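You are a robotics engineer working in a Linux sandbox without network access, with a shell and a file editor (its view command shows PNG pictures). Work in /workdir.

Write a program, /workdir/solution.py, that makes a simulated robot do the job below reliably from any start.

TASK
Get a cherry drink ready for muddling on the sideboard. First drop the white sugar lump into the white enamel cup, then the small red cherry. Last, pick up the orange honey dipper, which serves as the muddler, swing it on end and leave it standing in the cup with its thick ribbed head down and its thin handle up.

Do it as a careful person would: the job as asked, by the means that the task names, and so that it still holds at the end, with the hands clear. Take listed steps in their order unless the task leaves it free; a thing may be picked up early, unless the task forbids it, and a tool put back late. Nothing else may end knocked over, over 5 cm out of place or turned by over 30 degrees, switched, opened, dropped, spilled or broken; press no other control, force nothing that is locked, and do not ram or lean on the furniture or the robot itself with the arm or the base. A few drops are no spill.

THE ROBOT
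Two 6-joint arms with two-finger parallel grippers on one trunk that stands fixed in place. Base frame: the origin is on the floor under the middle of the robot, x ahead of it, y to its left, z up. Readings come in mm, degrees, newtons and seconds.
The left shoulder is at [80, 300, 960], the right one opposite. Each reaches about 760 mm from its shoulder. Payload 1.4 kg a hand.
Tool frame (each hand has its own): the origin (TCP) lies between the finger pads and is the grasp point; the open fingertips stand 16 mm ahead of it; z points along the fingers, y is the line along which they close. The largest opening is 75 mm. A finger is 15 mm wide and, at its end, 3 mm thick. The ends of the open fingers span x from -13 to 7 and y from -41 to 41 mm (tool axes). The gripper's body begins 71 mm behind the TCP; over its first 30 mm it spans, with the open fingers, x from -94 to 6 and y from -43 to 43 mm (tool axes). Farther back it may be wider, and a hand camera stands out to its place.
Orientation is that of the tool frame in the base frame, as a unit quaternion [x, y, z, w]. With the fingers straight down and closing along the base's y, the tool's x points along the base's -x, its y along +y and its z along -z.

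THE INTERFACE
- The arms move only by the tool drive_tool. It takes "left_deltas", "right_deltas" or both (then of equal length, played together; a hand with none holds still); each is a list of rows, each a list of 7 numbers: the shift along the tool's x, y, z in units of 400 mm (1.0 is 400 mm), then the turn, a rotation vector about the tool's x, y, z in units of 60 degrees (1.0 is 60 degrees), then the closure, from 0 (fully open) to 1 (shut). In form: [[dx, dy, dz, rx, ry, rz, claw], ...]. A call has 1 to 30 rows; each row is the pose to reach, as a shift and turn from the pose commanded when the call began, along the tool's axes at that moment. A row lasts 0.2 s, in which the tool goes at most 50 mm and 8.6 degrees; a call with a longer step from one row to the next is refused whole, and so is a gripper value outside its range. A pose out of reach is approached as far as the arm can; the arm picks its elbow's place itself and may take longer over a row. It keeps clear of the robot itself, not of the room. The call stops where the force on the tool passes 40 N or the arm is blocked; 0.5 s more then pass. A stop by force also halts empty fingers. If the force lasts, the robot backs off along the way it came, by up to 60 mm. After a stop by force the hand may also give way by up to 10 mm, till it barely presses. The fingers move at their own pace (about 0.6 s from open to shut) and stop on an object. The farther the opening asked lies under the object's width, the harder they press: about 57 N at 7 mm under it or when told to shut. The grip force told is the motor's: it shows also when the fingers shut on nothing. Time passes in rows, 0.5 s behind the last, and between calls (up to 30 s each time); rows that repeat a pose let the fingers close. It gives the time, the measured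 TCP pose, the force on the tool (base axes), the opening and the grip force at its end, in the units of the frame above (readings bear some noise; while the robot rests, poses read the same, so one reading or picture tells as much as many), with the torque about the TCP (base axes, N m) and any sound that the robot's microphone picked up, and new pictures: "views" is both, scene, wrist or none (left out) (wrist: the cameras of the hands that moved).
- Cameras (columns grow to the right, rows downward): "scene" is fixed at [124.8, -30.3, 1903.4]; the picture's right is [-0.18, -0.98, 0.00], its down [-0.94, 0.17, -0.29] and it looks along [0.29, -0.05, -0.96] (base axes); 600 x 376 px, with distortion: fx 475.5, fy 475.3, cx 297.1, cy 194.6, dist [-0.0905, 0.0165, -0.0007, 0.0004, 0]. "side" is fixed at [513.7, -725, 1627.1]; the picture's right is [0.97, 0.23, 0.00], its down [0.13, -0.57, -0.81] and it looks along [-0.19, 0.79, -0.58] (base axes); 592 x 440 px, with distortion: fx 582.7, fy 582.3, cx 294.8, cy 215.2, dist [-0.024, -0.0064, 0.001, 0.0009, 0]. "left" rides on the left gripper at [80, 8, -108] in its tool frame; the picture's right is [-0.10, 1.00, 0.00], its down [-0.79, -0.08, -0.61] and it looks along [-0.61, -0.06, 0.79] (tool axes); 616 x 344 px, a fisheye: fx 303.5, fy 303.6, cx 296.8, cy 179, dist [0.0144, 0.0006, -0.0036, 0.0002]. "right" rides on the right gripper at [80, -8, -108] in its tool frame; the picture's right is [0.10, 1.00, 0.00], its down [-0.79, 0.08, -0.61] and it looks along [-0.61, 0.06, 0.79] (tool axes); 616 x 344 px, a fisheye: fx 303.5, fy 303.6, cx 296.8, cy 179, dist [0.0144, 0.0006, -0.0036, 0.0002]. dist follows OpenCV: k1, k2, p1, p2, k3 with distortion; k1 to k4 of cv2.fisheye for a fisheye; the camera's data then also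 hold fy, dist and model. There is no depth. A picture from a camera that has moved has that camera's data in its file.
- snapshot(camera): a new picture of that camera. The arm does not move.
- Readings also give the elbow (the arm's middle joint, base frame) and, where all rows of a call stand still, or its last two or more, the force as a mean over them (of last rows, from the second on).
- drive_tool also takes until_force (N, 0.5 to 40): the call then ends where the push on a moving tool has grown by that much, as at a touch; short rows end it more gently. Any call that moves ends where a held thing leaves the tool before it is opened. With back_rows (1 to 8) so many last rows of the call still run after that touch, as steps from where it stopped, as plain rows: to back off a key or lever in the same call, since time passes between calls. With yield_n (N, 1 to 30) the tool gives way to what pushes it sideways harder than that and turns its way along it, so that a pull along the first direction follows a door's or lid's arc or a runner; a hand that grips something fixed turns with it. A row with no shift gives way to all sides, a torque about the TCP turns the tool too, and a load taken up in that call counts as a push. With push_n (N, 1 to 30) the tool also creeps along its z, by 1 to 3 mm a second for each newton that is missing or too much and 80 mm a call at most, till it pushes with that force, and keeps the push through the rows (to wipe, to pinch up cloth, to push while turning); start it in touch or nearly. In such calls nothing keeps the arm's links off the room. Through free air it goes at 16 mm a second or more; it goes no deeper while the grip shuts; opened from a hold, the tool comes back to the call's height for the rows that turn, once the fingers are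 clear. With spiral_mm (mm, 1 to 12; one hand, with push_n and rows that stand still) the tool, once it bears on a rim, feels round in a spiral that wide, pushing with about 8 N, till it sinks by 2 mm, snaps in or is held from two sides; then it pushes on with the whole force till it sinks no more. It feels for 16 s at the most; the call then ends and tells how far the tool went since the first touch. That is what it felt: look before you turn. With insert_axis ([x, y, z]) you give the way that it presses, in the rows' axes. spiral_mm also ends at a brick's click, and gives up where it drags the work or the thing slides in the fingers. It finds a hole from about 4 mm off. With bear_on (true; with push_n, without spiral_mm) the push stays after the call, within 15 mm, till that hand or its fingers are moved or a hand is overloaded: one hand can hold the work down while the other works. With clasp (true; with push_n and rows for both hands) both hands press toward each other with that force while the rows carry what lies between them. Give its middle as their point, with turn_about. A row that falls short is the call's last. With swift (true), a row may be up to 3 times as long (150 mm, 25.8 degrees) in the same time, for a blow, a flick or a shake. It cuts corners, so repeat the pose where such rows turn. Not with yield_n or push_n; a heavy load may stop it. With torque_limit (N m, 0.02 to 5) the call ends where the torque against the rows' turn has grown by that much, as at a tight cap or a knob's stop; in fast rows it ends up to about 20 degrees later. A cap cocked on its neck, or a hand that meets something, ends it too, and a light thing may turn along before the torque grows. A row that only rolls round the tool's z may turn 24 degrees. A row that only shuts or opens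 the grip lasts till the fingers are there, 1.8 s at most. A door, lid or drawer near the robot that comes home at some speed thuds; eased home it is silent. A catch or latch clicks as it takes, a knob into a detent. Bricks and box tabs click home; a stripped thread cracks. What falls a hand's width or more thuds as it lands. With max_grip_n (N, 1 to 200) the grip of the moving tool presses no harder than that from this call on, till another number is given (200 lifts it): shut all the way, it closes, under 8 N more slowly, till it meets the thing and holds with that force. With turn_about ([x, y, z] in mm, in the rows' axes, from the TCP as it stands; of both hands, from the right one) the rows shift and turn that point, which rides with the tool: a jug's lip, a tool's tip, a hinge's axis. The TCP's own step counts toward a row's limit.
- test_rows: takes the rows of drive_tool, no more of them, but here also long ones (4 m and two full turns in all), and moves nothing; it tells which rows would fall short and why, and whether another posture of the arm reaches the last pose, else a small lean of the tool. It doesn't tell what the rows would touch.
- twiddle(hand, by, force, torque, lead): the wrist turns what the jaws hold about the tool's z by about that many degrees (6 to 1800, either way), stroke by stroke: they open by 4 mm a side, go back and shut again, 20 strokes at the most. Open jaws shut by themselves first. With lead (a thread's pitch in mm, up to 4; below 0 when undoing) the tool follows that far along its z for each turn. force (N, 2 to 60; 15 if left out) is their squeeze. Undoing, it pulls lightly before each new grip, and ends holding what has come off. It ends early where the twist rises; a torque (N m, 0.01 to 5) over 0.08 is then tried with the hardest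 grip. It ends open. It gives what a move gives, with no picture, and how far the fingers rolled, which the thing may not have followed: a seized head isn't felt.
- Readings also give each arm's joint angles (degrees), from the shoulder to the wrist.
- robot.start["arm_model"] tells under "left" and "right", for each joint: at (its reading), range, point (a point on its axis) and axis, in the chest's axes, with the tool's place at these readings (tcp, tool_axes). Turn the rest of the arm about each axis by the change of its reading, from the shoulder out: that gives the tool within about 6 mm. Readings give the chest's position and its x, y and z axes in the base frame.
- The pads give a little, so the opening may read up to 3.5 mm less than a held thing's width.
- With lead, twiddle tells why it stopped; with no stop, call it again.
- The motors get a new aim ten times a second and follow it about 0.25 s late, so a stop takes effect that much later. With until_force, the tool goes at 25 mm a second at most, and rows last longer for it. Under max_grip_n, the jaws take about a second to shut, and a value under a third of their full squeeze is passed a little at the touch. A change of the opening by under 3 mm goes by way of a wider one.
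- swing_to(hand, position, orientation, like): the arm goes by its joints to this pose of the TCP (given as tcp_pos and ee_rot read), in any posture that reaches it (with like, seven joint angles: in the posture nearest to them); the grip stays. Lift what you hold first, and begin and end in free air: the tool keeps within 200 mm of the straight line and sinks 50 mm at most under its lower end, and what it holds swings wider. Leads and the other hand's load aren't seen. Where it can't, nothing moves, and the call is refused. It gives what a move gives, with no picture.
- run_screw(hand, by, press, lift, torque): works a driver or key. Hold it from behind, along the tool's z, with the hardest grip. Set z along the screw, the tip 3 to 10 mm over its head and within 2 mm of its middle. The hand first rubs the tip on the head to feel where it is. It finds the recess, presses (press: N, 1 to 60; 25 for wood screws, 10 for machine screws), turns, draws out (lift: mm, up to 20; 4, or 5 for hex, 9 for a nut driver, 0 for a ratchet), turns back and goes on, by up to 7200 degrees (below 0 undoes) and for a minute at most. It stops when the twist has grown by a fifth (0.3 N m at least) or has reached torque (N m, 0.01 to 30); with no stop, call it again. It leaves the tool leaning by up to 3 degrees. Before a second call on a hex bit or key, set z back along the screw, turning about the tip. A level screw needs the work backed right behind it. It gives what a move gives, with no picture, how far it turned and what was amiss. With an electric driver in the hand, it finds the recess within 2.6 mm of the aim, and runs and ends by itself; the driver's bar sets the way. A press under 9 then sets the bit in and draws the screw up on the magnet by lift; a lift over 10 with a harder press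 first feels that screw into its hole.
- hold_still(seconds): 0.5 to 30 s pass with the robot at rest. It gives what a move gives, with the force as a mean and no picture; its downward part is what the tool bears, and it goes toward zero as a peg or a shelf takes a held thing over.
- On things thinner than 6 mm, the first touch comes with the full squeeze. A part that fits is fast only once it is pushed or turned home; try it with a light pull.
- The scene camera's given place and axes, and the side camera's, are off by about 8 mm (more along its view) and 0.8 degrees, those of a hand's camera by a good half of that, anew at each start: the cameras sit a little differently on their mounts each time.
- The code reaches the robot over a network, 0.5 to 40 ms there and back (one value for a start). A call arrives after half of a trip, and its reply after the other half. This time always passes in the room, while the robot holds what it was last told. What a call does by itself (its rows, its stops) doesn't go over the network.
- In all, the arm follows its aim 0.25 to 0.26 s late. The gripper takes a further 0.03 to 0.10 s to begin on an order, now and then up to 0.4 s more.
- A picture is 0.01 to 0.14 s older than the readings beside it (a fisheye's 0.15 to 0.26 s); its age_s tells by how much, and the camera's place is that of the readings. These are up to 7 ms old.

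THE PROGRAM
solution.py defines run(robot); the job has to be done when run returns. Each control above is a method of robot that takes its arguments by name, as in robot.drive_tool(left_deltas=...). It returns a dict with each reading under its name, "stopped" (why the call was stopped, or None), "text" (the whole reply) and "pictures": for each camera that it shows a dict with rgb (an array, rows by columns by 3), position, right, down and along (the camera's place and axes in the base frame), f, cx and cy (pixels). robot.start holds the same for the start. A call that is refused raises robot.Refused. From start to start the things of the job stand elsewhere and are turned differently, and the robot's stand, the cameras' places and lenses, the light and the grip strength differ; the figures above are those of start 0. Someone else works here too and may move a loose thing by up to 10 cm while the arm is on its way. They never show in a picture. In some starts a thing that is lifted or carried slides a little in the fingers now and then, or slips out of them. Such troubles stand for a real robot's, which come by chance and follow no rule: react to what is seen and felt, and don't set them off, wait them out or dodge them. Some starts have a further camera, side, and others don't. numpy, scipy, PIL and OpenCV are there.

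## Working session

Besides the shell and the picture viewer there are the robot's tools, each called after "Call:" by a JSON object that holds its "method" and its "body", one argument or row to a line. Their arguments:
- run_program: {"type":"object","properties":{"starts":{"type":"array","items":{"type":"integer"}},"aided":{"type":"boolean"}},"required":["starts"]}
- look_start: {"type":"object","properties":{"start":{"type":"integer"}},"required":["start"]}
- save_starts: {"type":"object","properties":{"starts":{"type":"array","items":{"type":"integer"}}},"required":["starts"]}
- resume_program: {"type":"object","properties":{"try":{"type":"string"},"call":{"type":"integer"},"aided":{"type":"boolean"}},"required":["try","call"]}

Start 0 reads:
time_s: 0.0
left_tcp_pos: [305.6, 301.9, 1032.9]
left_ee_rot: [0.001, 1.0, 0.004, 0.0]
left_ft_force: [0.7, 0.5, 0.0]
left_ft_torque: [0.04, -0.02, -0.02]
left_gripper_width: 75.0
left_grasp_force: 0.0
left_joint angles: [-0.1, 4.9, 0.0, 87.5, 87.7, 90.4, -0.3]
left_elbow: [101.9, 299.2, 1224.8]
right_tcp_pos: [236.3, -462.9, 1034.6]
right_ee_rot: [0.002, 1.0, -0.004, -0.001]
right_ft_force: [-0.2, -0.3, -0.1]
right_ft_torque: [-0.04, -0.02, 0.01]
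right_gripper_width: 75.1
right_grasp_force: 0.0
right_joint angles: [-36.2, 1.3, 0.0, 90.8, 87.7, 90.5, -35.9]
right_elbow: [81.0, -316.8, 1222.3]
chest position: [-0.1, 0.3, 960.0]
chest axes: [[1.0, 0.0, 0.0], [0.0, 1.0, 0.0], [0.0, 0.0, 1.0]]
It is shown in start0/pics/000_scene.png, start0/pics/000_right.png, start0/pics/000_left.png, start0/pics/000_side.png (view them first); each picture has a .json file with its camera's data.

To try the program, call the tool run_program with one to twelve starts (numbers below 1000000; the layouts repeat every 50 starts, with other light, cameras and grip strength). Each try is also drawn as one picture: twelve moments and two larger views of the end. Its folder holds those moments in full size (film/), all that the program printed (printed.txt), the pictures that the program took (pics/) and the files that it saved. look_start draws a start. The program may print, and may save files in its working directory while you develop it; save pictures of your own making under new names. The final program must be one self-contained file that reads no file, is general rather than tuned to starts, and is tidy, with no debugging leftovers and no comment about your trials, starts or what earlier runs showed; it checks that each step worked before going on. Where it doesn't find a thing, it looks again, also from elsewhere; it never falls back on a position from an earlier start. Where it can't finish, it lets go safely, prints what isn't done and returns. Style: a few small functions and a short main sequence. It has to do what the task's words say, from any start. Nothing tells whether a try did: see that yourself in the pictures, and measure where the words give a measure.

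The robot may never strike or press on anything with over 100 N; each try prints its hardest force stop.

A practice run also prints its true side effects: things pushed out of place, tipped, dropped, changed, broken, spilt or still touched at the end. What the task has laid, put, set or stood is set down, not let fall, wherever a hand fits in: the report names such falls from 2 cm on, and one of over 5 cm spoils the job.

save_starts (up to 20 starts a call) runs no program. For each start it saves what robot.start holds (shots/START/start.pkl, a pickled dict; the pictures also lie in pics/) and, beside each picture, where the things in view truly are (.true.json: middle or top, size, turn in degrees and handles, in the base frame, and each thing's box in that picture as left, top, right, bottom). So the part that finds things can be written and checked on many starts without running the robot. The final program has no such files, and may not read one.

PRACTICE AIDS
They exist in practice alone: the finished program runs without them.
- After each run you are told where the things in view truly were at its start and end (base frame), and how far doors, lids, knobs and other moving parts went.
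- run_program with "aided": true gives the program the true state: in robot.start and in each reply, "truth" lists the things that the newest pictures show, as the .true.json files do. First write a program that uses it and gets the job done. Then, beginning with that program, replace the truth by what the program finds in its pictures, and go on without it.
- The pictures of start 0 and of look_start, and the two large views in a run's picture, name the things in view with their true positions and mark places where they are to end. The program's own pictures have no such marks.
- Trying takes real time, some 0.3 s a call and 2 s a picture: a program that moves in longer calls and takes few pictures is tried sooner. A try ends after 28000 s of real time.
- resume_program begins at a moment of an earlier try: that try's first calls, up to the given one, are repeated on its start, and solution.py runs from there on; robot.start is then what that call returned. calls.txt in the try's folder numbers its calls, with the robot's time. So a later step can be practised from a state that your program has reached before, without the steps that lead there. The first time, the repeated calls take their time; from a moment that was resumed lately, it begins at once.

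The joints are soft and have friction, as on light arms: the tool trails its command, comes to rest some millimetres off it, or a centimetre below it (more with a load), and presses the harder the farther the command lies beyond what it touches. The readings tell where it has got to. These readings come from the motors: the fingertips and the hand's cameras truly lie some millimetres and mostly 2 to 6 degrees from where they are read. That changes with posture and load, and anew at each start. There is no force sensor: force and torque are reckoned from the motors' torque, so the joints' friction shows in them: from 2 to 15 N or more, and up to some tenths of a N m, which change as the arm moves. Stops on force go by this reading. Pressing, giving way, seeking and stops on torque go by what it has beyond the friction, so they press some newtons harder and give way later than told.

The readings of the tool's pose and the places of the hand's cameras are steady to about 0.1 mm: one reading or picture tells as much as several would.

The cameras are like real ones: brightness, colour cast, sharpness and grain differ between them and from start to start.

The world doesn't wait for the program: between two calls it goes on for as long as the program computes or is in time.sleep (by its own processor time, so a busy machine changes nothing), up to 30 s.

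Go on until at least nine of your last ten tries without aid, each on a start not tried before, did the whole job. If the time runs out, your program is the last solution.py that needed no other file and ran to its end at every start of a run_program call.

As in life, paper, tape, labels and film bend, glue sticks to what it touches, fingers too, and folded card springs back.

```bash
cd /workdir; ls -laR . | head -50; nproc; free -g; python3 -c "import cv2, scipy, numpy; print(cv2.__version__, scipy.__version__, numpy.__version__)"; pip list 2>/dev/null | head -60
```

```text
.:
total 16
drwxr-xr-x  4 agent agent 4096 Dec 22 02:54 .
drwxr-xr-x 22 root  root  4096 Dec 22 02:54 ..
drwxr-xr-x  2 agent agent 4096 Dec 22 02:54 pics
drwxr-xr-x  3 agent agent 4096 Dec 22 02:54 start0

./pics:
total 8
drwxr-xr-x 2 agent agent 4096 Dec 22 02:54 .
drwxr-xr-x 4 agent agent 4096 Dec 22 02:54 ..

./start0:
total 12
drwxr-xr-x 3 agent agent 4096 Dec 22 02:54 .
drwxr-xr-x 4 agent agent 4096 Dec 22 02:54 ..
drwxr-xr-x 2 agent agent 4096 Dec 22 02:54 pics

./start0/pics:
total 1220
drwxr-xr-x 2 agent agent   4096 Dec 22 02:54 .
drwxr-xr-x 3 agent agent   4096 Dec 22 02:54 ..
-rw-r--r-- 1 agent agent    272 Jan  1  1970 000_left.json
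-rw-r--r-- 1 agent agent 259678 Jan  1  1970 000_left.png
-rw-r--r-- 1 agent agent    274 Jan  1  1970 000_right.json
-rw-r--r-- 1 agent agent 283081 Jan  1  1970 000_right.png
-rw-r--r-- 1 agent agent    275 Jan  1  1970 000_scene.json
-rw-r--r-- 1 agent agent 312419 Jan  1  1970 000_scene.png
-rw-r--r-- 1 agent agent    271 Jan  1  1970 000_side.json
-rw-r--r-- 1 agent agent 356948 Jan  1  1970 000_side.png
2
               total        used        free      shared  buff/cache   available
Mem:               3           0           3           0           0           3
Swap:              0           0           0
4.12.0 1.16.1 2.3.5
```

View /workdir/start0/pics/000_scene.png

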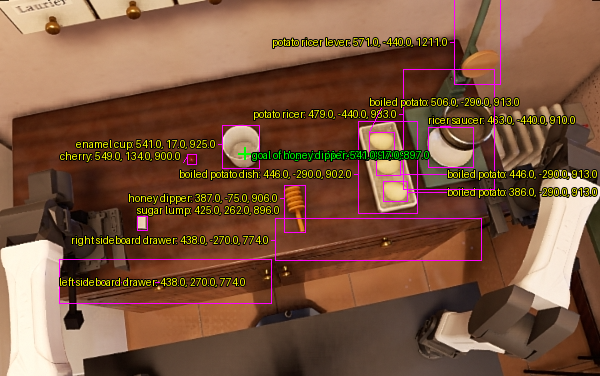

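View /workdir/start0/pics/000_right.png

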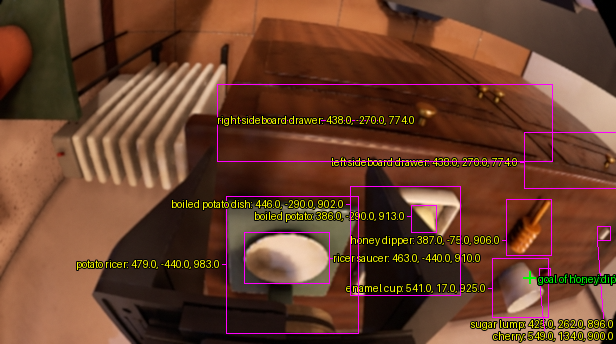

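View /workdir/start0/pics/000_left.png

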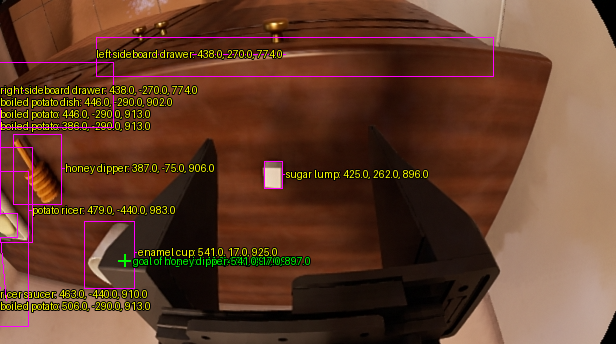

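View /workdir/start0/pics/000_side.png

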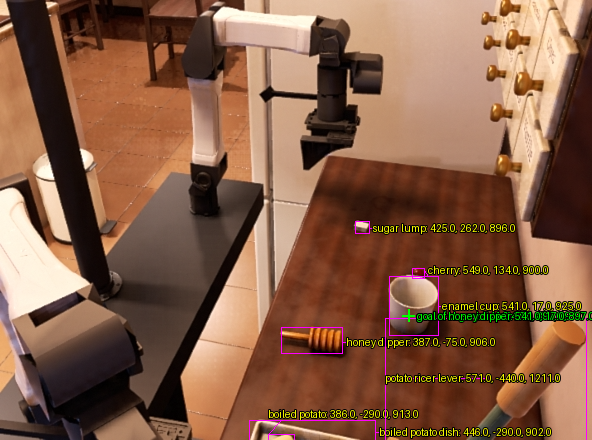

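Call:
{"method": "save_starts", "body": {
  "starts": [0,1,2,3,4,5,6,7,8,9,10,11,12,13,14,15,16,17,18,19]
}}

```text
shots/0: start.pkl, pics/000_scene.true.json, pics/000_right.true.json, pics/000_left.true.json, pics/000_side.true.json
shots/1: start.pkl, pics/000_scene.true.json, pics/000_right.true.json, pics/000_left.true.json, pics/000_side.true.json
shots/2: start.pkl, pics/000_scene.true.json, pics/000_right.true.json, pics/000_left.true.json, pics/000_side.true.json
shots/3: start.pkl, pics/000_scene.true.json, pics/000_right.true.json, pics/000_left.true.json, pics/000_side.true.json
shots/4: start.pkl, pics/000_scene.true.json, pics/000_right.true.json, pics/000_left.true.json, pics/000_side.true.json
shots/5: start.pkl, pics/000_scene.true.json, pics/000_right.true.json, pics/000_left.true.json, pics/000_side.true.json
shots/6: start.pkl, pics/000_scene.true.json, pics/000_right.true.json, pics/000_left.true.json, pics/000_side.true.json
shots/7: start.pkl, pics/000_scene.true.json, pics/000_right.true.json, pics/000_left.true.json, pics/000_side.true.json
shots/8: start.pkl, pics/000_scene.true.json, pics/000_right.true.json, pics/000_left.true.json, pics/000_side.true.json
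shots/9: start.pkl, pics/000_scene.true.json, pics/000_right.true.json, pics/000_left.true.json, pics/000_side.true.json
shots/10: start.pkl, pics/000_scene.true.json, pics/000_right.true.json, pics/000_left.true.json, pics/000_side.true.json
shots/11: start.pkl, pics/000_scene.true.json, pics/000_right.true.json, pics/000_left.true.json, pics/000_side.true.json
shots/12: start.pkl, pics/000_scene.true.json, pics/000_right.true.json, pics/000_left.true.json, pics/000_side.true.json
shots/13: start.pkl, pics/000_scene.true.json, pics/000_right.true.json, pics/000_left.true.json, pics/000_side.true.json
shots/14: start.pkl, pics/000_scene.true.json, pics/000_right.true.json, pics/000_left.true.json, pics/000_side.true.json
shots/15: start.pkl, pics/000_scene.true.json, pics/000_right.true.json, pics/000_left.true.json, pics/000_side.true.json
shots/16: start.pkl, pics/000_scene.true.json, pics/000_right.true.json, pics/000_left.true.json, pics/000_side.true.json
shots/17: start.pkl, pics/000_scene.true.json, pics/000_right.true.json, pics/000_left.true.json, pics/000_side.true.json
shots/18: start.pkl, pics/000_scene.true.json, pics/000_right.true.json, pics/000_left.true.json, pics/000_side.true.json
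shots/19: start.pkl, pics/000_scene.true.json, pics/000_right.true.json, pics/000_left.true.json, pics/000_side.true.json
```

```bash
cd /workdir; cat start0/pics/*.json; echo; ls -R shots | head -40
```

```text
{"position": [225.9, 308.9, 1140.2], "right": [0.1007, 0.9949, 0.0075], "down": [0.7863, -0.0842, 0.612], "along": [0.6095, -0.0556, -0.7907], "f": 303.5, "cx": 296.8, "cy": 179.0, "fy": 303.6, "dist": [0.0144, 0.0006, -0.0036, 0.0002], "model": "fisheye", "age_s": 0.203}{"position": [156.1, -469.7, 1143.0], "right": [-0.0912, 0.9958, -0.0091], "down": [0.7881, 0.0777, 0.6107], "along": [0.6088, 0.0486, -0.7918], "f": 303.5, "cx": 296.8, "cy": 179.0, "fy": 303.6, "dist": [0.0144, 0.0006, -0.0036, 0.0002], "model": "fisheye", "age_s": 0.199}{"position": [124.8, -30.3, 1903.4], "right": [-0.1787, -0.9839, 0.0], "down": [-0.9412, 0.171, -0.2913], "along": [0.2866, -0.0521, -0.9566], "f": 475.5, "cx": 297.1, "cy": 194.6, "fy": 475.3, "dist": [-0.0905, 0.0165, -0.0007, 0.0004, 0], "model": "radial", "age_s": 0.085}{"position": [513.7, -725.0, 1627.1], "right": [0.9736, 0.2284, 0.0], "down": [0.1336, -0.5694, -0.8111], "along": [-0.1853, 0.7897, -0.5849], "f": 582.7, "cx": 294.8, "cy": 215.2, "fy": 582.3, "dist": [-0.024, -0.0064, 0.001, 0.0009, 0], "model": "radial", "age_s": 0.1}
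shots:
0
1
10
11
12
13
14
15
16
17
18
19
2
3
4
5
6
7
8
9

shots/0:
pics
start.pkl

shots/0/pics:
000_left.json
000_left.png
000_left.true.json
000_right.json
000_right.png
000_right.true.json
000_scene.json
000_scene.png
000_scene.true.json
000_side.json
000_side.png
000_side.true.json
```

Call:
{"method": "save_starts", "body": {
  "starts": [20,21,22,23,24,25,26,27,28,29,30,31,32,33,34,35,36,37,38,39]
}}

```text
shots/20: start.pkl, pics/000_scene.true.json, pics/000_right.true.json, pics/000_left.true.json, pics/000_side.true.json
shots/21: start.pkl, pics/000_scene.true.json, pics/000_right.true.json, pics/000_left.true.json, pics/000_side.true.json
shots/22: start.pkl, pics/000_scene.true.json, pics/000_right.true.json, pics/000_left.true.json, pics/000_side.true.json
shots/23: start.pkl, pics/000_scene.true.json, pics/000_right.true.json, pics/000_left.true.json, pics/000_side.true.json
shots/24: start.pkl, pics/000_scene.true.json, pics/000_right.true.json, pics/000_left.true.json, pics/000_side.true.json
shots/25: start.pkl, pics/000_scene.true.json, pics/000_right.true.json, pics/000_left.true.json, pics/000_side.true.json
shots/26: start.pkl, pics/000_scene.true.json, pics/000_right.true.json, pics/000_left.true.json, pics/000_side.true.json
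shots/27: start.pkl, pics/000_scene.true.json, pics/000_right.true.json, pics/000_left.true.json, pics/000_side.true.json
shots/28: start.pkl, pics/000_scene.true.json, pics/000_right.true.json, pics/000_left.true.json, pics/000_side.true.json
shots/29: start.pkl, pics/000_scene.true.json, pics/000_right.true.json, pics/000_left.true.json, pics/000_side.true.json
shots/30: start.pkl, pics/000_scene.true.json, pics/000_right.true.json, pics/000_left.true.json, pics/000_side.true.json
shots/31: start.pkl, pics/000_scene.true.json, pics/000_right.true.json, pics/000_left.true.json, pics/000_side.true.json
shots/32: start.pkl, pics/000_scene.true.json, pics/000_right.true.json, pics/000_left.true.json, pics/000_side.true.json
shots/33: start.pkl, pics/000_scene.true.json, pics/000_right.true.json, pics/000_left.true.json, pics/000_side.true.json
shots/34: start.pkl, pics/000_scene.true.json, pics/000_right.true.json, pics/000_left.true.json, pics/000_side.true.json
shots/35: start.pkl, pics/000_scene.true.json, pics/000_right.true.json, pics/000_left.true.json, pics/000_side.true.json
shots/36: start.pkl, pics/000_scene.true.json, pics/000_right.true.json, pics/000_left.true.json, pics/000_side.true.json
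shots/37: start.pkl, pics/000_scene.true.json, pics/000_right.true.json, pics/000_left.true.json, pics/000_side.true.json
shots/38: start.pkl, pics/000_scene.true.json, pics/000_right.true.json, pics/000_left.true.json, pics/000_side.true.json
shots/39: start.pkl, pics/000_scene.true.json, pics/000_right.true.json, pics/000_left.true.json, pics/000_side.true.json
```

```bash
cd /workdir; cat shots/0/pics/000_scene.true.json; echo; python3 -c "
import pickle
s=pickle.load(open('shots/0/start.pkl','rb'))
for k,v in s.items():
    if k=='pictures':
        for c,p in v.items():
            print(c,{a:(b.shape if hasattr(b,'shape') else b) for a,b in p.items()})
    else: print(k,':',v)
"
```

```text
{"time_s": 0.0, "things": [{"name": "sugar lump", "centre": [425.0, 262.0, 896.0], "size": [18.0, 27.0, 12.0], "yaw": -97.0, "tilt": 0, "foot_top_z": [890.0, 902.0], "box": [137, 216, 147, 230]}, {"name": "enamel cup", "centre": [541.0, 17.0, 925.0], "size": [80.0, 78.0, 70.0], "yaw": -95.0, "tilt": 0, "foot_top_z": [890.0, 960.0], "box": [222, 125, 259, 168]}, {"name": "cherry", "centre": [549.0, 134.0, 900.0], "size": [23.0, 23.0, 21.0], "yaw": -142.0, "tilt": 14, "foot_top_z": [886.0, 914.0], "box": [187, 154, 196, 164]}, {"name": "honey dipper", "centre": [387.0, -75.0, 906.0], "size": [100.0, 28.0, 33.0], "yaw": -177.0, "tilt": 0, "foot_top_z": [890.0, 923.0], "box": [284, 185, 305, 232]}, {"name": "boiled potato", "centre": [386.0, -290.0, 913.0], "size": [56.0, 44.0, 36.0], "yaw": 72.0, "tilt": 0, "foot_top_z": [895.0, 931.0], "box": [383, 181, 407, 201]}, {"name": "ricer saucer", "centre": [463.0, -440.0, 910.0], "size": [104.0, 101.0, 16.0], "yaw": -90.0, "tilt": 0, "foot_top_z": [902.0, 918.0], "box": [428, 127, 473, 167]}, {"name": "potato ricer", "centre": [479.0,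 -440.0, 983.0], "size": [150.0, 195.0, 187.0], "yaw": -90.0, "tilt": 0, "foot_top_z": [890.0, 1077.0], "box": [403, 69, 494, 189]}, {"name": "left sideboard drawer", "centre": [438.0, 270.0, 774.0], "handles": [[292.0, 270.0, 790.0]], "moves": "slides", "axis": [-1.0, 0.0, 0.0], "now": 0.0, "shut_open": [0.0, 256.0], "box": [59, 259, 271, 303]}, {"name": "boiled potato", "centre": [446.0, -290.0, 913.0], "size": [56.0, 44.0, 36.0], "yaw": 99.0, "tilt": 0, "foot_top_z": [895.0, 931.0], "box": [376, 155, 400, 175]}, {"name": "boiled potato dish", "centre": [446.0, -290.0, 902.0], "size": [85.0, 200.0, 25.0], "yaw": -90.0, "tilt": 0, "foot_top_z": [890.0, 915.0], "box": [358, 121, 417, 213]}, {"name": "boiled potato", "centre": [506.0, -290.0, 913.0], "size": [56.0, 44.0, 36.0], "yaw": 81.0, "tilt": 0, "foot_top_z": [895.0, 931.0], "box": [369, 132, 394, 151]}, {"name": "potato ricer lever", "centre": [571.0, -440.0, 1211.0], "handles": [[611.0, -440.0, 1324.0]], "moves": "turns", "axis": [0.0, 1.0, 0.0], "pivot": [551.0, -440.0, 1065.0], "now": 98.0, "shut_open": [0.0, 98.0], "box": [454, -5, 500, 84]}, {"name": "right sideboard drawer", "centre": [438.0, -270.0, 774.0], "handles": [[292.0, -270.0, 790.0]], "moves": "slides", "axis": [-1.0, 0.0, 0.0], "now": 0.0, "shut_open": [0.0, 256.0], "box": [275, 218, 481, 260]}]}
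stopped : None
text : time_s: 0.0
left_tcp_pos: [305.6, 301.9, 1032.9]
left_ee_rot: [0.001, 1.0, 0.004, 0.0]
left_ft_force: [0.7, 0.5, 0.0]
left_ft_torque: [0.04, -0.02, -0.02]
left_gripper_width: 75.0
left_grasp_force: 0.0
left_joint angles: [-0.1, 4.9, 0.0, 87.5, 87.7, 90.4, -0.3]
left_elbow: [101.9, 299.2, 1224.8]
right_tcp_pos: [236.3, -462.9, 1034.6]
right_ee_rot: [0.002, 1.0, -0.004, -0.001]
right_ft_force: [-0.2, -0.3, -0.1]
right_ft_torque: [-0.04, -0.02, 0.01]
right_gripper_width: 75.1
right_grasp_force: 0.0
right_joint angles: [-36.2, 1.3, 0.0, 90.8, 87.7, 90.5, -35.9]
right_elbow: [81.0, -316.8, 1222.3]
chest position: [-0.1, 0.3, 960.0]
chest axes: [[1.0, 0.0, 0.0], [0.0, 1.0, 0.0], [0.0, 0.0, 1.0]]
time_s : 0.0
left_tcp_pos : [305.6, 301.9, 1032.9]
left_ee_rot : [0.001, 1.0, 0.004, 0.0]
left_ft_force : [0.7, 0.5, 0.0]
left_ft_torque : [0.04, -0.02, -0.02]
left_gripper_width : 75.0
left_grasp_force : 0.0
left_joint angles : [-0.1, 4.9, 0.0, 87.5, 87.7, 90.4, -0.3]
left_elbow : [101.9, 299.2, 1224.8]
right_tcp_pos : [236.3, -462.9, 1034.6]
right_ee_rot : [0.002, 1.0, -0.004, -0.001]
right_ft_force : [-0.2, -0.3, -0.1]
right_ft_torque : [-0.04, -0.02, 0.01]
right_gripper_width : 75.1
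right_grasp_force : 0.0
right_joint angles : [-36.2, 1.3, 0.0, 90.8, 87.7, 90.5, -35.9]
right_elbow : [81.0, -316.8, 1222.3]
chest position : [-0.1, 0.3, 960.0]
chest axes : [[1.0, 0.0, 0.0], [0.0, 1.0, 0.0], [0.0, 0.0, 1.0]]
scene {'position': (3,), 'right': (3,), 'down': (3,), 'along': (3,), 'f': 475.5, 'cx': 297.1, 'cy': 194.6, 'fy': 475.3, 'dist': (5,), 'model': 'radial', 'age_s': 0.085, 'rgb': (376, 600, 3)}
right {'position': (3,), 'right': (3,), 'down': (3,), 'along': (3,), 'f': 303.5, 'cx': 296.8, 'cy': 179.0, 'fy': 303.6, 'dist': (4,), 'model': 'fisheye', 'age_s': 0.199, 'rgb': (344, 616, 3)}
left {'position': (3,), 'right': (3,), 'down': (3,), 'along': (3,), 'f': 303.5, 'cx': 296.8, 'cy': 179.0, 'fy': 303.6, 'dist': (4,), 'model': 'fisheye', 'age_s': 0.203, 'rgb': (344, 616, 3)}
side {'position': (3,), 'right': (3,), 'down': (3,), 'along': (3,), 'f': 582.7, 'cx': 294.8, 'cy': 215.2, 'fy': 582.3, 'dist': (5,), 'model': 'radial', 'age_s': 0.1, 'rgb': (440, 592, 3)}
arm_model : {'left': {'at': [-0.12, 4.85, 0.0, 87.45, 87.72, 90.41, -0.27], 'range': [[-148.0, 173.0], [-88.0, 118.0], [0.0, 0.0], [2.0, 175.0], [-88.0, 88.0], [2.0, 178.0], [-118.0, 118.0]], 'point': [[60.0, 300.0, -40.9], [80.0, 300.0, 0.0], [80.0, 300.0, 0.0], [102.3, 300.1, 263.1], [349.6, 300.6, 313.1], [389.0, 300.7, 239.1], [349.5, 300.9, 203.8]], 'axis': [[0.0, 0.0, -1.0], [-0.0021, 1.0, 0.0], [0.0, 0.0, 0.0], [-0.0021, 1.0, 0.0], [-0.0021, 1.0, 0.0], [1.0, 0.0021, -0.0004], [0.0004, -0.0071, 1.0]], 'slides': [False, False, False, False, False, False, False], 'tcp': [305.5, 301.9, 72.9], 'tool_axes': [[-1.0, 0.0026, 0.0004], [0.0026, 1.0, 0.0071], [-0.0004, 0.0071, -1.0]]}, 'right': {'at': [-36.22, 1.32, 0.0, 90.79, 87.68, 90.51, -35.89], 'range': [[-148.0, 173.0], [-88.0, 118.0], [0.0, 0.0], [2.0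, 175.0], [-88.0, 88.0], [2.0, 178.0], [-118.0, 118.0]], 'point': [[60.0, -300.0, -40.9], [76.1, -311.8, 0.0], [76.1, -311.8, 0.0], [81.0, -315.4, 263.9], [280.3, -461.4, 314.9], [312.4, -484.9, 241.1], [280.5, -461.9, 205.6]], 'axis': [[0.0, 0.0, 1.0], [0.5909, 0.8067, 0.0], [0.0, 0.0, 0.0], [0.5909, 0.8067, 0.0], [0.5909, 0.8067, 0.0], [-0.8067, 0.5909, -0.0038], [-0.0022, -0.0094, -1.0]], 'slides': [False, False, False, False, False, False, False], 'tcp': [236.2, -462.9, 74.7], 'tool_axes': [[-1.0, 0.0058, 0.0021], [0.0058, 0.9999, -0.0094], [-0.0022, -0.0094, -1.0]]}}
```

```bash
cd /workdir; mkdir -p dev; cat > dev/summ.py <<'E'
import json,pickle,sys,glob,os
import numpy as np
for i in sorted(int(os.path.basename(p)) for p in glob.glob('shots/*')):
    s=pickle.load(open(f'shots/{i}/start.pkl','rb'))
    th={}
    for f in glob.glob(f'shots/{i}/pics/*.true.json'):
        for t in json.load(open(f))['things']:
            th[t['name']]=t
    def d(n):
        t=th.get(n)
        if not t: return n+' ---'
        return f"{[int(x) for x in t['centre']]}{[int(x) for x in t['size']]} y{int(t['yaw'])}"
    print(i,'S',d('sugar lump'),'C',d('cherry'),'U',d('enamel cup'),'D',d('honey dipper'))
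    #print('    ',[ (n,[int(x) for x in t['centre']]) for n,t in th.items() if n not in('sugar lump','cherry','enamel cup','honey dipper')])
E
python3 dev/summ.py
python3 - <<'E'
import cv2,numpy as np
for k in range(0,40,12):
    ims=[]
    for i in range(k,k+12):
        im=cv2.imread(f'/workdir/shots/{i}/pics/000_scene.png') if i<40 else np.zeros((376,600,3),np.uint8)
        im=cv2.resize(im,(600,376)); cv2.putText(im,str(i),(5,20),0,.7,(0,255,0),2); ims.append(im)
    cv2.imwrite(f'/workdir/dev/m{k}.jpg',np.vstack([np.hstack(ims[r*3:r*3+3]) for r in range(4)]))
E
```

```text
0 S [425, 262, 896][18, 27, 12] y-97 C [549, 134, 900][23, 23, 21] y-142 U [541, 17, 925][80, 78, 70] y-95 D [387, -75, 906][100, 28, 33] y-177
1 S [463, 300, 896][18, 27, 12] y131 C [702, 146, 900][23, 23, 21] y70 U [586, 120, 925][80, 78, 70] y-150 D [706, -173, 906][100, 28, 33] y8
2 S [404, 228, 896][18, 27, 12] y77 C [474, 79, 900][23, 23, 21] y-84 U [501, -23, 925][80, 78, 70] y-45 D [484, -134, 906][100, 28, 33] y179
3 S [385, 140, 896][18, 27, 12] y50 C [532, 119, 900][23, 23, 21] y45 U [445, 40, 925][80, 78, 70] y7 D [454, -194, 906][100, 28, 33] y80
4 S [433, 185, 896][18, 27, 12] y124 C [533, 260, 900][23, 23, 21] y127 U [591, 80, 925][80, 78, 70] y-114 D [643, -32, 906][100, 28, 33] y8
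5 S [455, 146, 896][18, 27, 12] y-40 C [488, 237, 900][23, 23, 21] y-175 U [636, 47, 925][80, 78, 70] y-37 D [501, 23, 906][100, 28, 33] y130
6 S [554, 25, 896][18, 27, 12] y-75 C [534, 171, 900][23, 23, 21] y-169 U [670, -57, 925][80, 78, 70] y-107 D [476, -205, 906][100, 28, 33] y114
7 S [524, 241, 896][18, 27, 12] y-24 C [612, 240, 900][23, 23, 21] y-57 U [589, 78, 925][80, 78, 70] y169 D [508, 90, 906][100, 28, 33] y92
8 S [338, 91, 896][18, 27, 12] y-97 C [613, 184, 900][23, 23, 21] y111 U [582, 18, 925][80, 78, 70] y-18 D [558, -137, 906][100, 28, 33] y26
9 S [449, 235, 896][18, 27, 12] y-150 C [573, 86, 900][23, 23, 21] y37 U [581, -116, 925][80, 78, 70] y113 D [719, -88, 906][100, 28, 33] y-25
10 S [386, 160, 896][18, 27, 12] y116 C [483, 107, 900][23, 23, 21] y-72 U [583, 18, 925][80, 78, 70] y-64 D [604, -93, 906][100, 28, 33] y40
11 S [538, 40, 896][18, 27, 12] y59 C [463, 167, 900][23, 23, 21] y-10 U [518, -45, 925][80, 78, 70] y179 D [538, -197, 906][100, 28, 33] y-140
12 S [432, 179, 896][18, 27, 12] y-117 C [541, 308, 900][23, 23, 21] y56 U [639, 10, 925][80, 78, 70] y29 D [427, -159, 906][100, 28, 33] y-109
13 S [516, 117, 896][18, 27, 12] y62 C [388, 247, 900][23, 23, 21] y177 U [483, 6, 925][80, 78, 70] y-165 D [349, -137, 906][100, 28, 33] y-74
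14 S [495, 87, 896][18, 27, 12] y-122 C [644, 209, 900][23, 23, 21] y-137 U [638, 5, 925][80, 78, 70] y177 D [649, -216, 906][100, 28, 33] y-106
15 S [440, 78, 896][18, 27, 12] y-55 C [438, 23, 900][23, 23, 21] y46 U [527, 46, 925][80, 78, 70] y-16 D [589, -110, 906][100, 28, 33] y98
16 S [461, 152, 896][18, 27, 12] y-125 C [531, 34, 900][23, 23, 21] y99 U [454, -18, 925][80, 78, 70] y-79 D [663, -151, 906][100, 28, 33] y82
17 S [381, 52, 896][18, 27, 12] y-98 C [487, 173, 900][23, 23, 21] y139 U [639, -50, 925][80, 78, 70] y59 D [390, -219, 906][100, 28, 33] y133
18 S [465, 85, 896][18, 27, 12] y-175 C [665, 221, 900][23, 23, 21] y-153 U [617, 145, 925][80, 78, 70] y173 D [674, -127, 906][100, 28, 33] y94
19 S [650, 123, 896][18, 27, 12] y-167 C [528, 119, 900][23, 23, 21] y-69 U [672, -12, 925][80, 78, 70] y141 D [507, -61, 906][100, 28, 33] y180
20 S [586, 74, 896][18, 27, 12] y-142 C [526, 200, 900][23, 23, 21] y-177 U [439, -33, 925][80, 78, 70] y-138 D [542, -195, 906][100, 28, 33] y42
21 S [630, 8, 896][18, 27, 12] y35 C [645, 227, 900][23, 23, 21] y63 U [464, -36, 925][80, 78, 70] y-160 D [491, -249, 906][100, 28, 33] y-72
22 S [481, 165, 896][18, 27, 12] y-155 C [660, 193, 900][23, 23, 21] y9 U [408, -72, 925][80, 78, 70] y-132 D [606, -180, 906][100, 28, 33] y93
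23 S [495, 92, 896][18, 27, 12] y46 C [605, 204, 900][23, 23, 21] y42 U [444, -67, 925][80, 78, 70] y5 D [348, -168, 906][100, 28, 33] y92
24 S [561, -11, 896][18, 27, 12] y56 C [526, 189, 900][23, 23, 21] y167 U [394, -125, 925][80, 78, 70] y59 D [617, -99, 906][100, 28, 33] y37
25 S [517, 255, 896][18, 27, 12] y-105 C [683, 73, 900][23, 23, 21] y-27 U [547, 51, 925][80, 78, 70] y-89 D [647, -154, 906][100, 28, 33] y77
26 S [699, 122, 896][18, 27, 12] y-164 C [503, 233, 900][23, 23, 21] y-95 U [484, 72, 925][80, 78, 70] y-18 D [649, -197, 906][100, 28, 33] y126
27 S [511, 159, 896][18, 27, 12] y11 C [400, 211, 900][23, 23, 21] y32 U [596, 98, 925][80, 78, 70] y-70 D [591, -115, 906][100, 28, 33] y-18
28 S [524, 255, 896][18, 27, 12] y-153 C [491, 202, 900][23, 23, 21] y-84 U [532, 57, 925][80, 78, 70] y74 D [433, -216, 906][100, 28, 33] y-144
29 S [474, 155, 896][18, 27, 12] y-82 C [612, 292, 900][23, 23, 21] y-6 U [633, 25, 925][80, 78, 70] y12 D [514, -89, 906][100, 28, 33] y-36
30 S [426, -17, 896][18, 27, 12] y-162 C [663, 176, 900][23, 23, 21] y-14 U [636, -3, 925][80, 78, 70] y-60 D [408, -196, 906][100, 28, 33] y-107
31 S [384, 143, 896][18, 27, 12] y22 C [498, 292, 900][23, 23, 21] y8 U [458, 35, 925][80, 78, 70] y46 D [580, -10, 906][100, 28, 33] y95
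32 S [643, 125, 896][18, 27, 12] y127 C [601, 84, 900][23, 23, 21] y173 U [645, -65, 925][80, 78, 70] y-149 D [559, -160, 906][100, 28, 33] y18
33 S [453, 134, 896][18, 27, 12] y114 C [622, 246, 900][23, 23, 21] y-131 U [629, -38, 925][80, 78, 70] y55 D [608, -151, 906][100, 28, 33] y-154
34 S [588, 174, 896][18, 27, 12] y19 C [658, 157, 900][23, 23, 21] y4 U [614, 4, 925][80, 78, 70] y25 D [403, -229, 906][100, 28, 33] y167
35 S [496, 207, 896][18, 27, 12] y1 C [567, 109, 900][23, 23, 21] y10 U [449, 73, 925][80, 78, 70] y-146 D [527, -209, 906][100, 28, 33] y58
36 S [519, 91, 896][18, 27, 12] y91 C [530, 198, 900][23, 23, 21] y106 U [420, -188, 925][80, 78, 70] y-119 D [634, -150, 906][100, 28, 33] y40
37 S [570, 67, 896][18, 27, 12] y-116 C [650, 203, 900][23, 23, 21] y128 U [567, -33, 925][80, 78, 70] y-98 D [511, -149, 906][100, 28, 33] y-124
38 S [523, 272, 896][18, 27, 12] y-6 C [607, 232, 900][23, 23, 21] y-15 U [496, 26, 925][80, 78, 70] y144 D [538, -95, 906][100, 28, 33] y-117
39 S [405, 39, 896][18, 27, 12] y-13 C [508, 55, 900][23, 23, 21] y-104 U [615, 47, 925][80, 78, 70] y68 D [578, -112, 906][100, 28, 33] y-95
```

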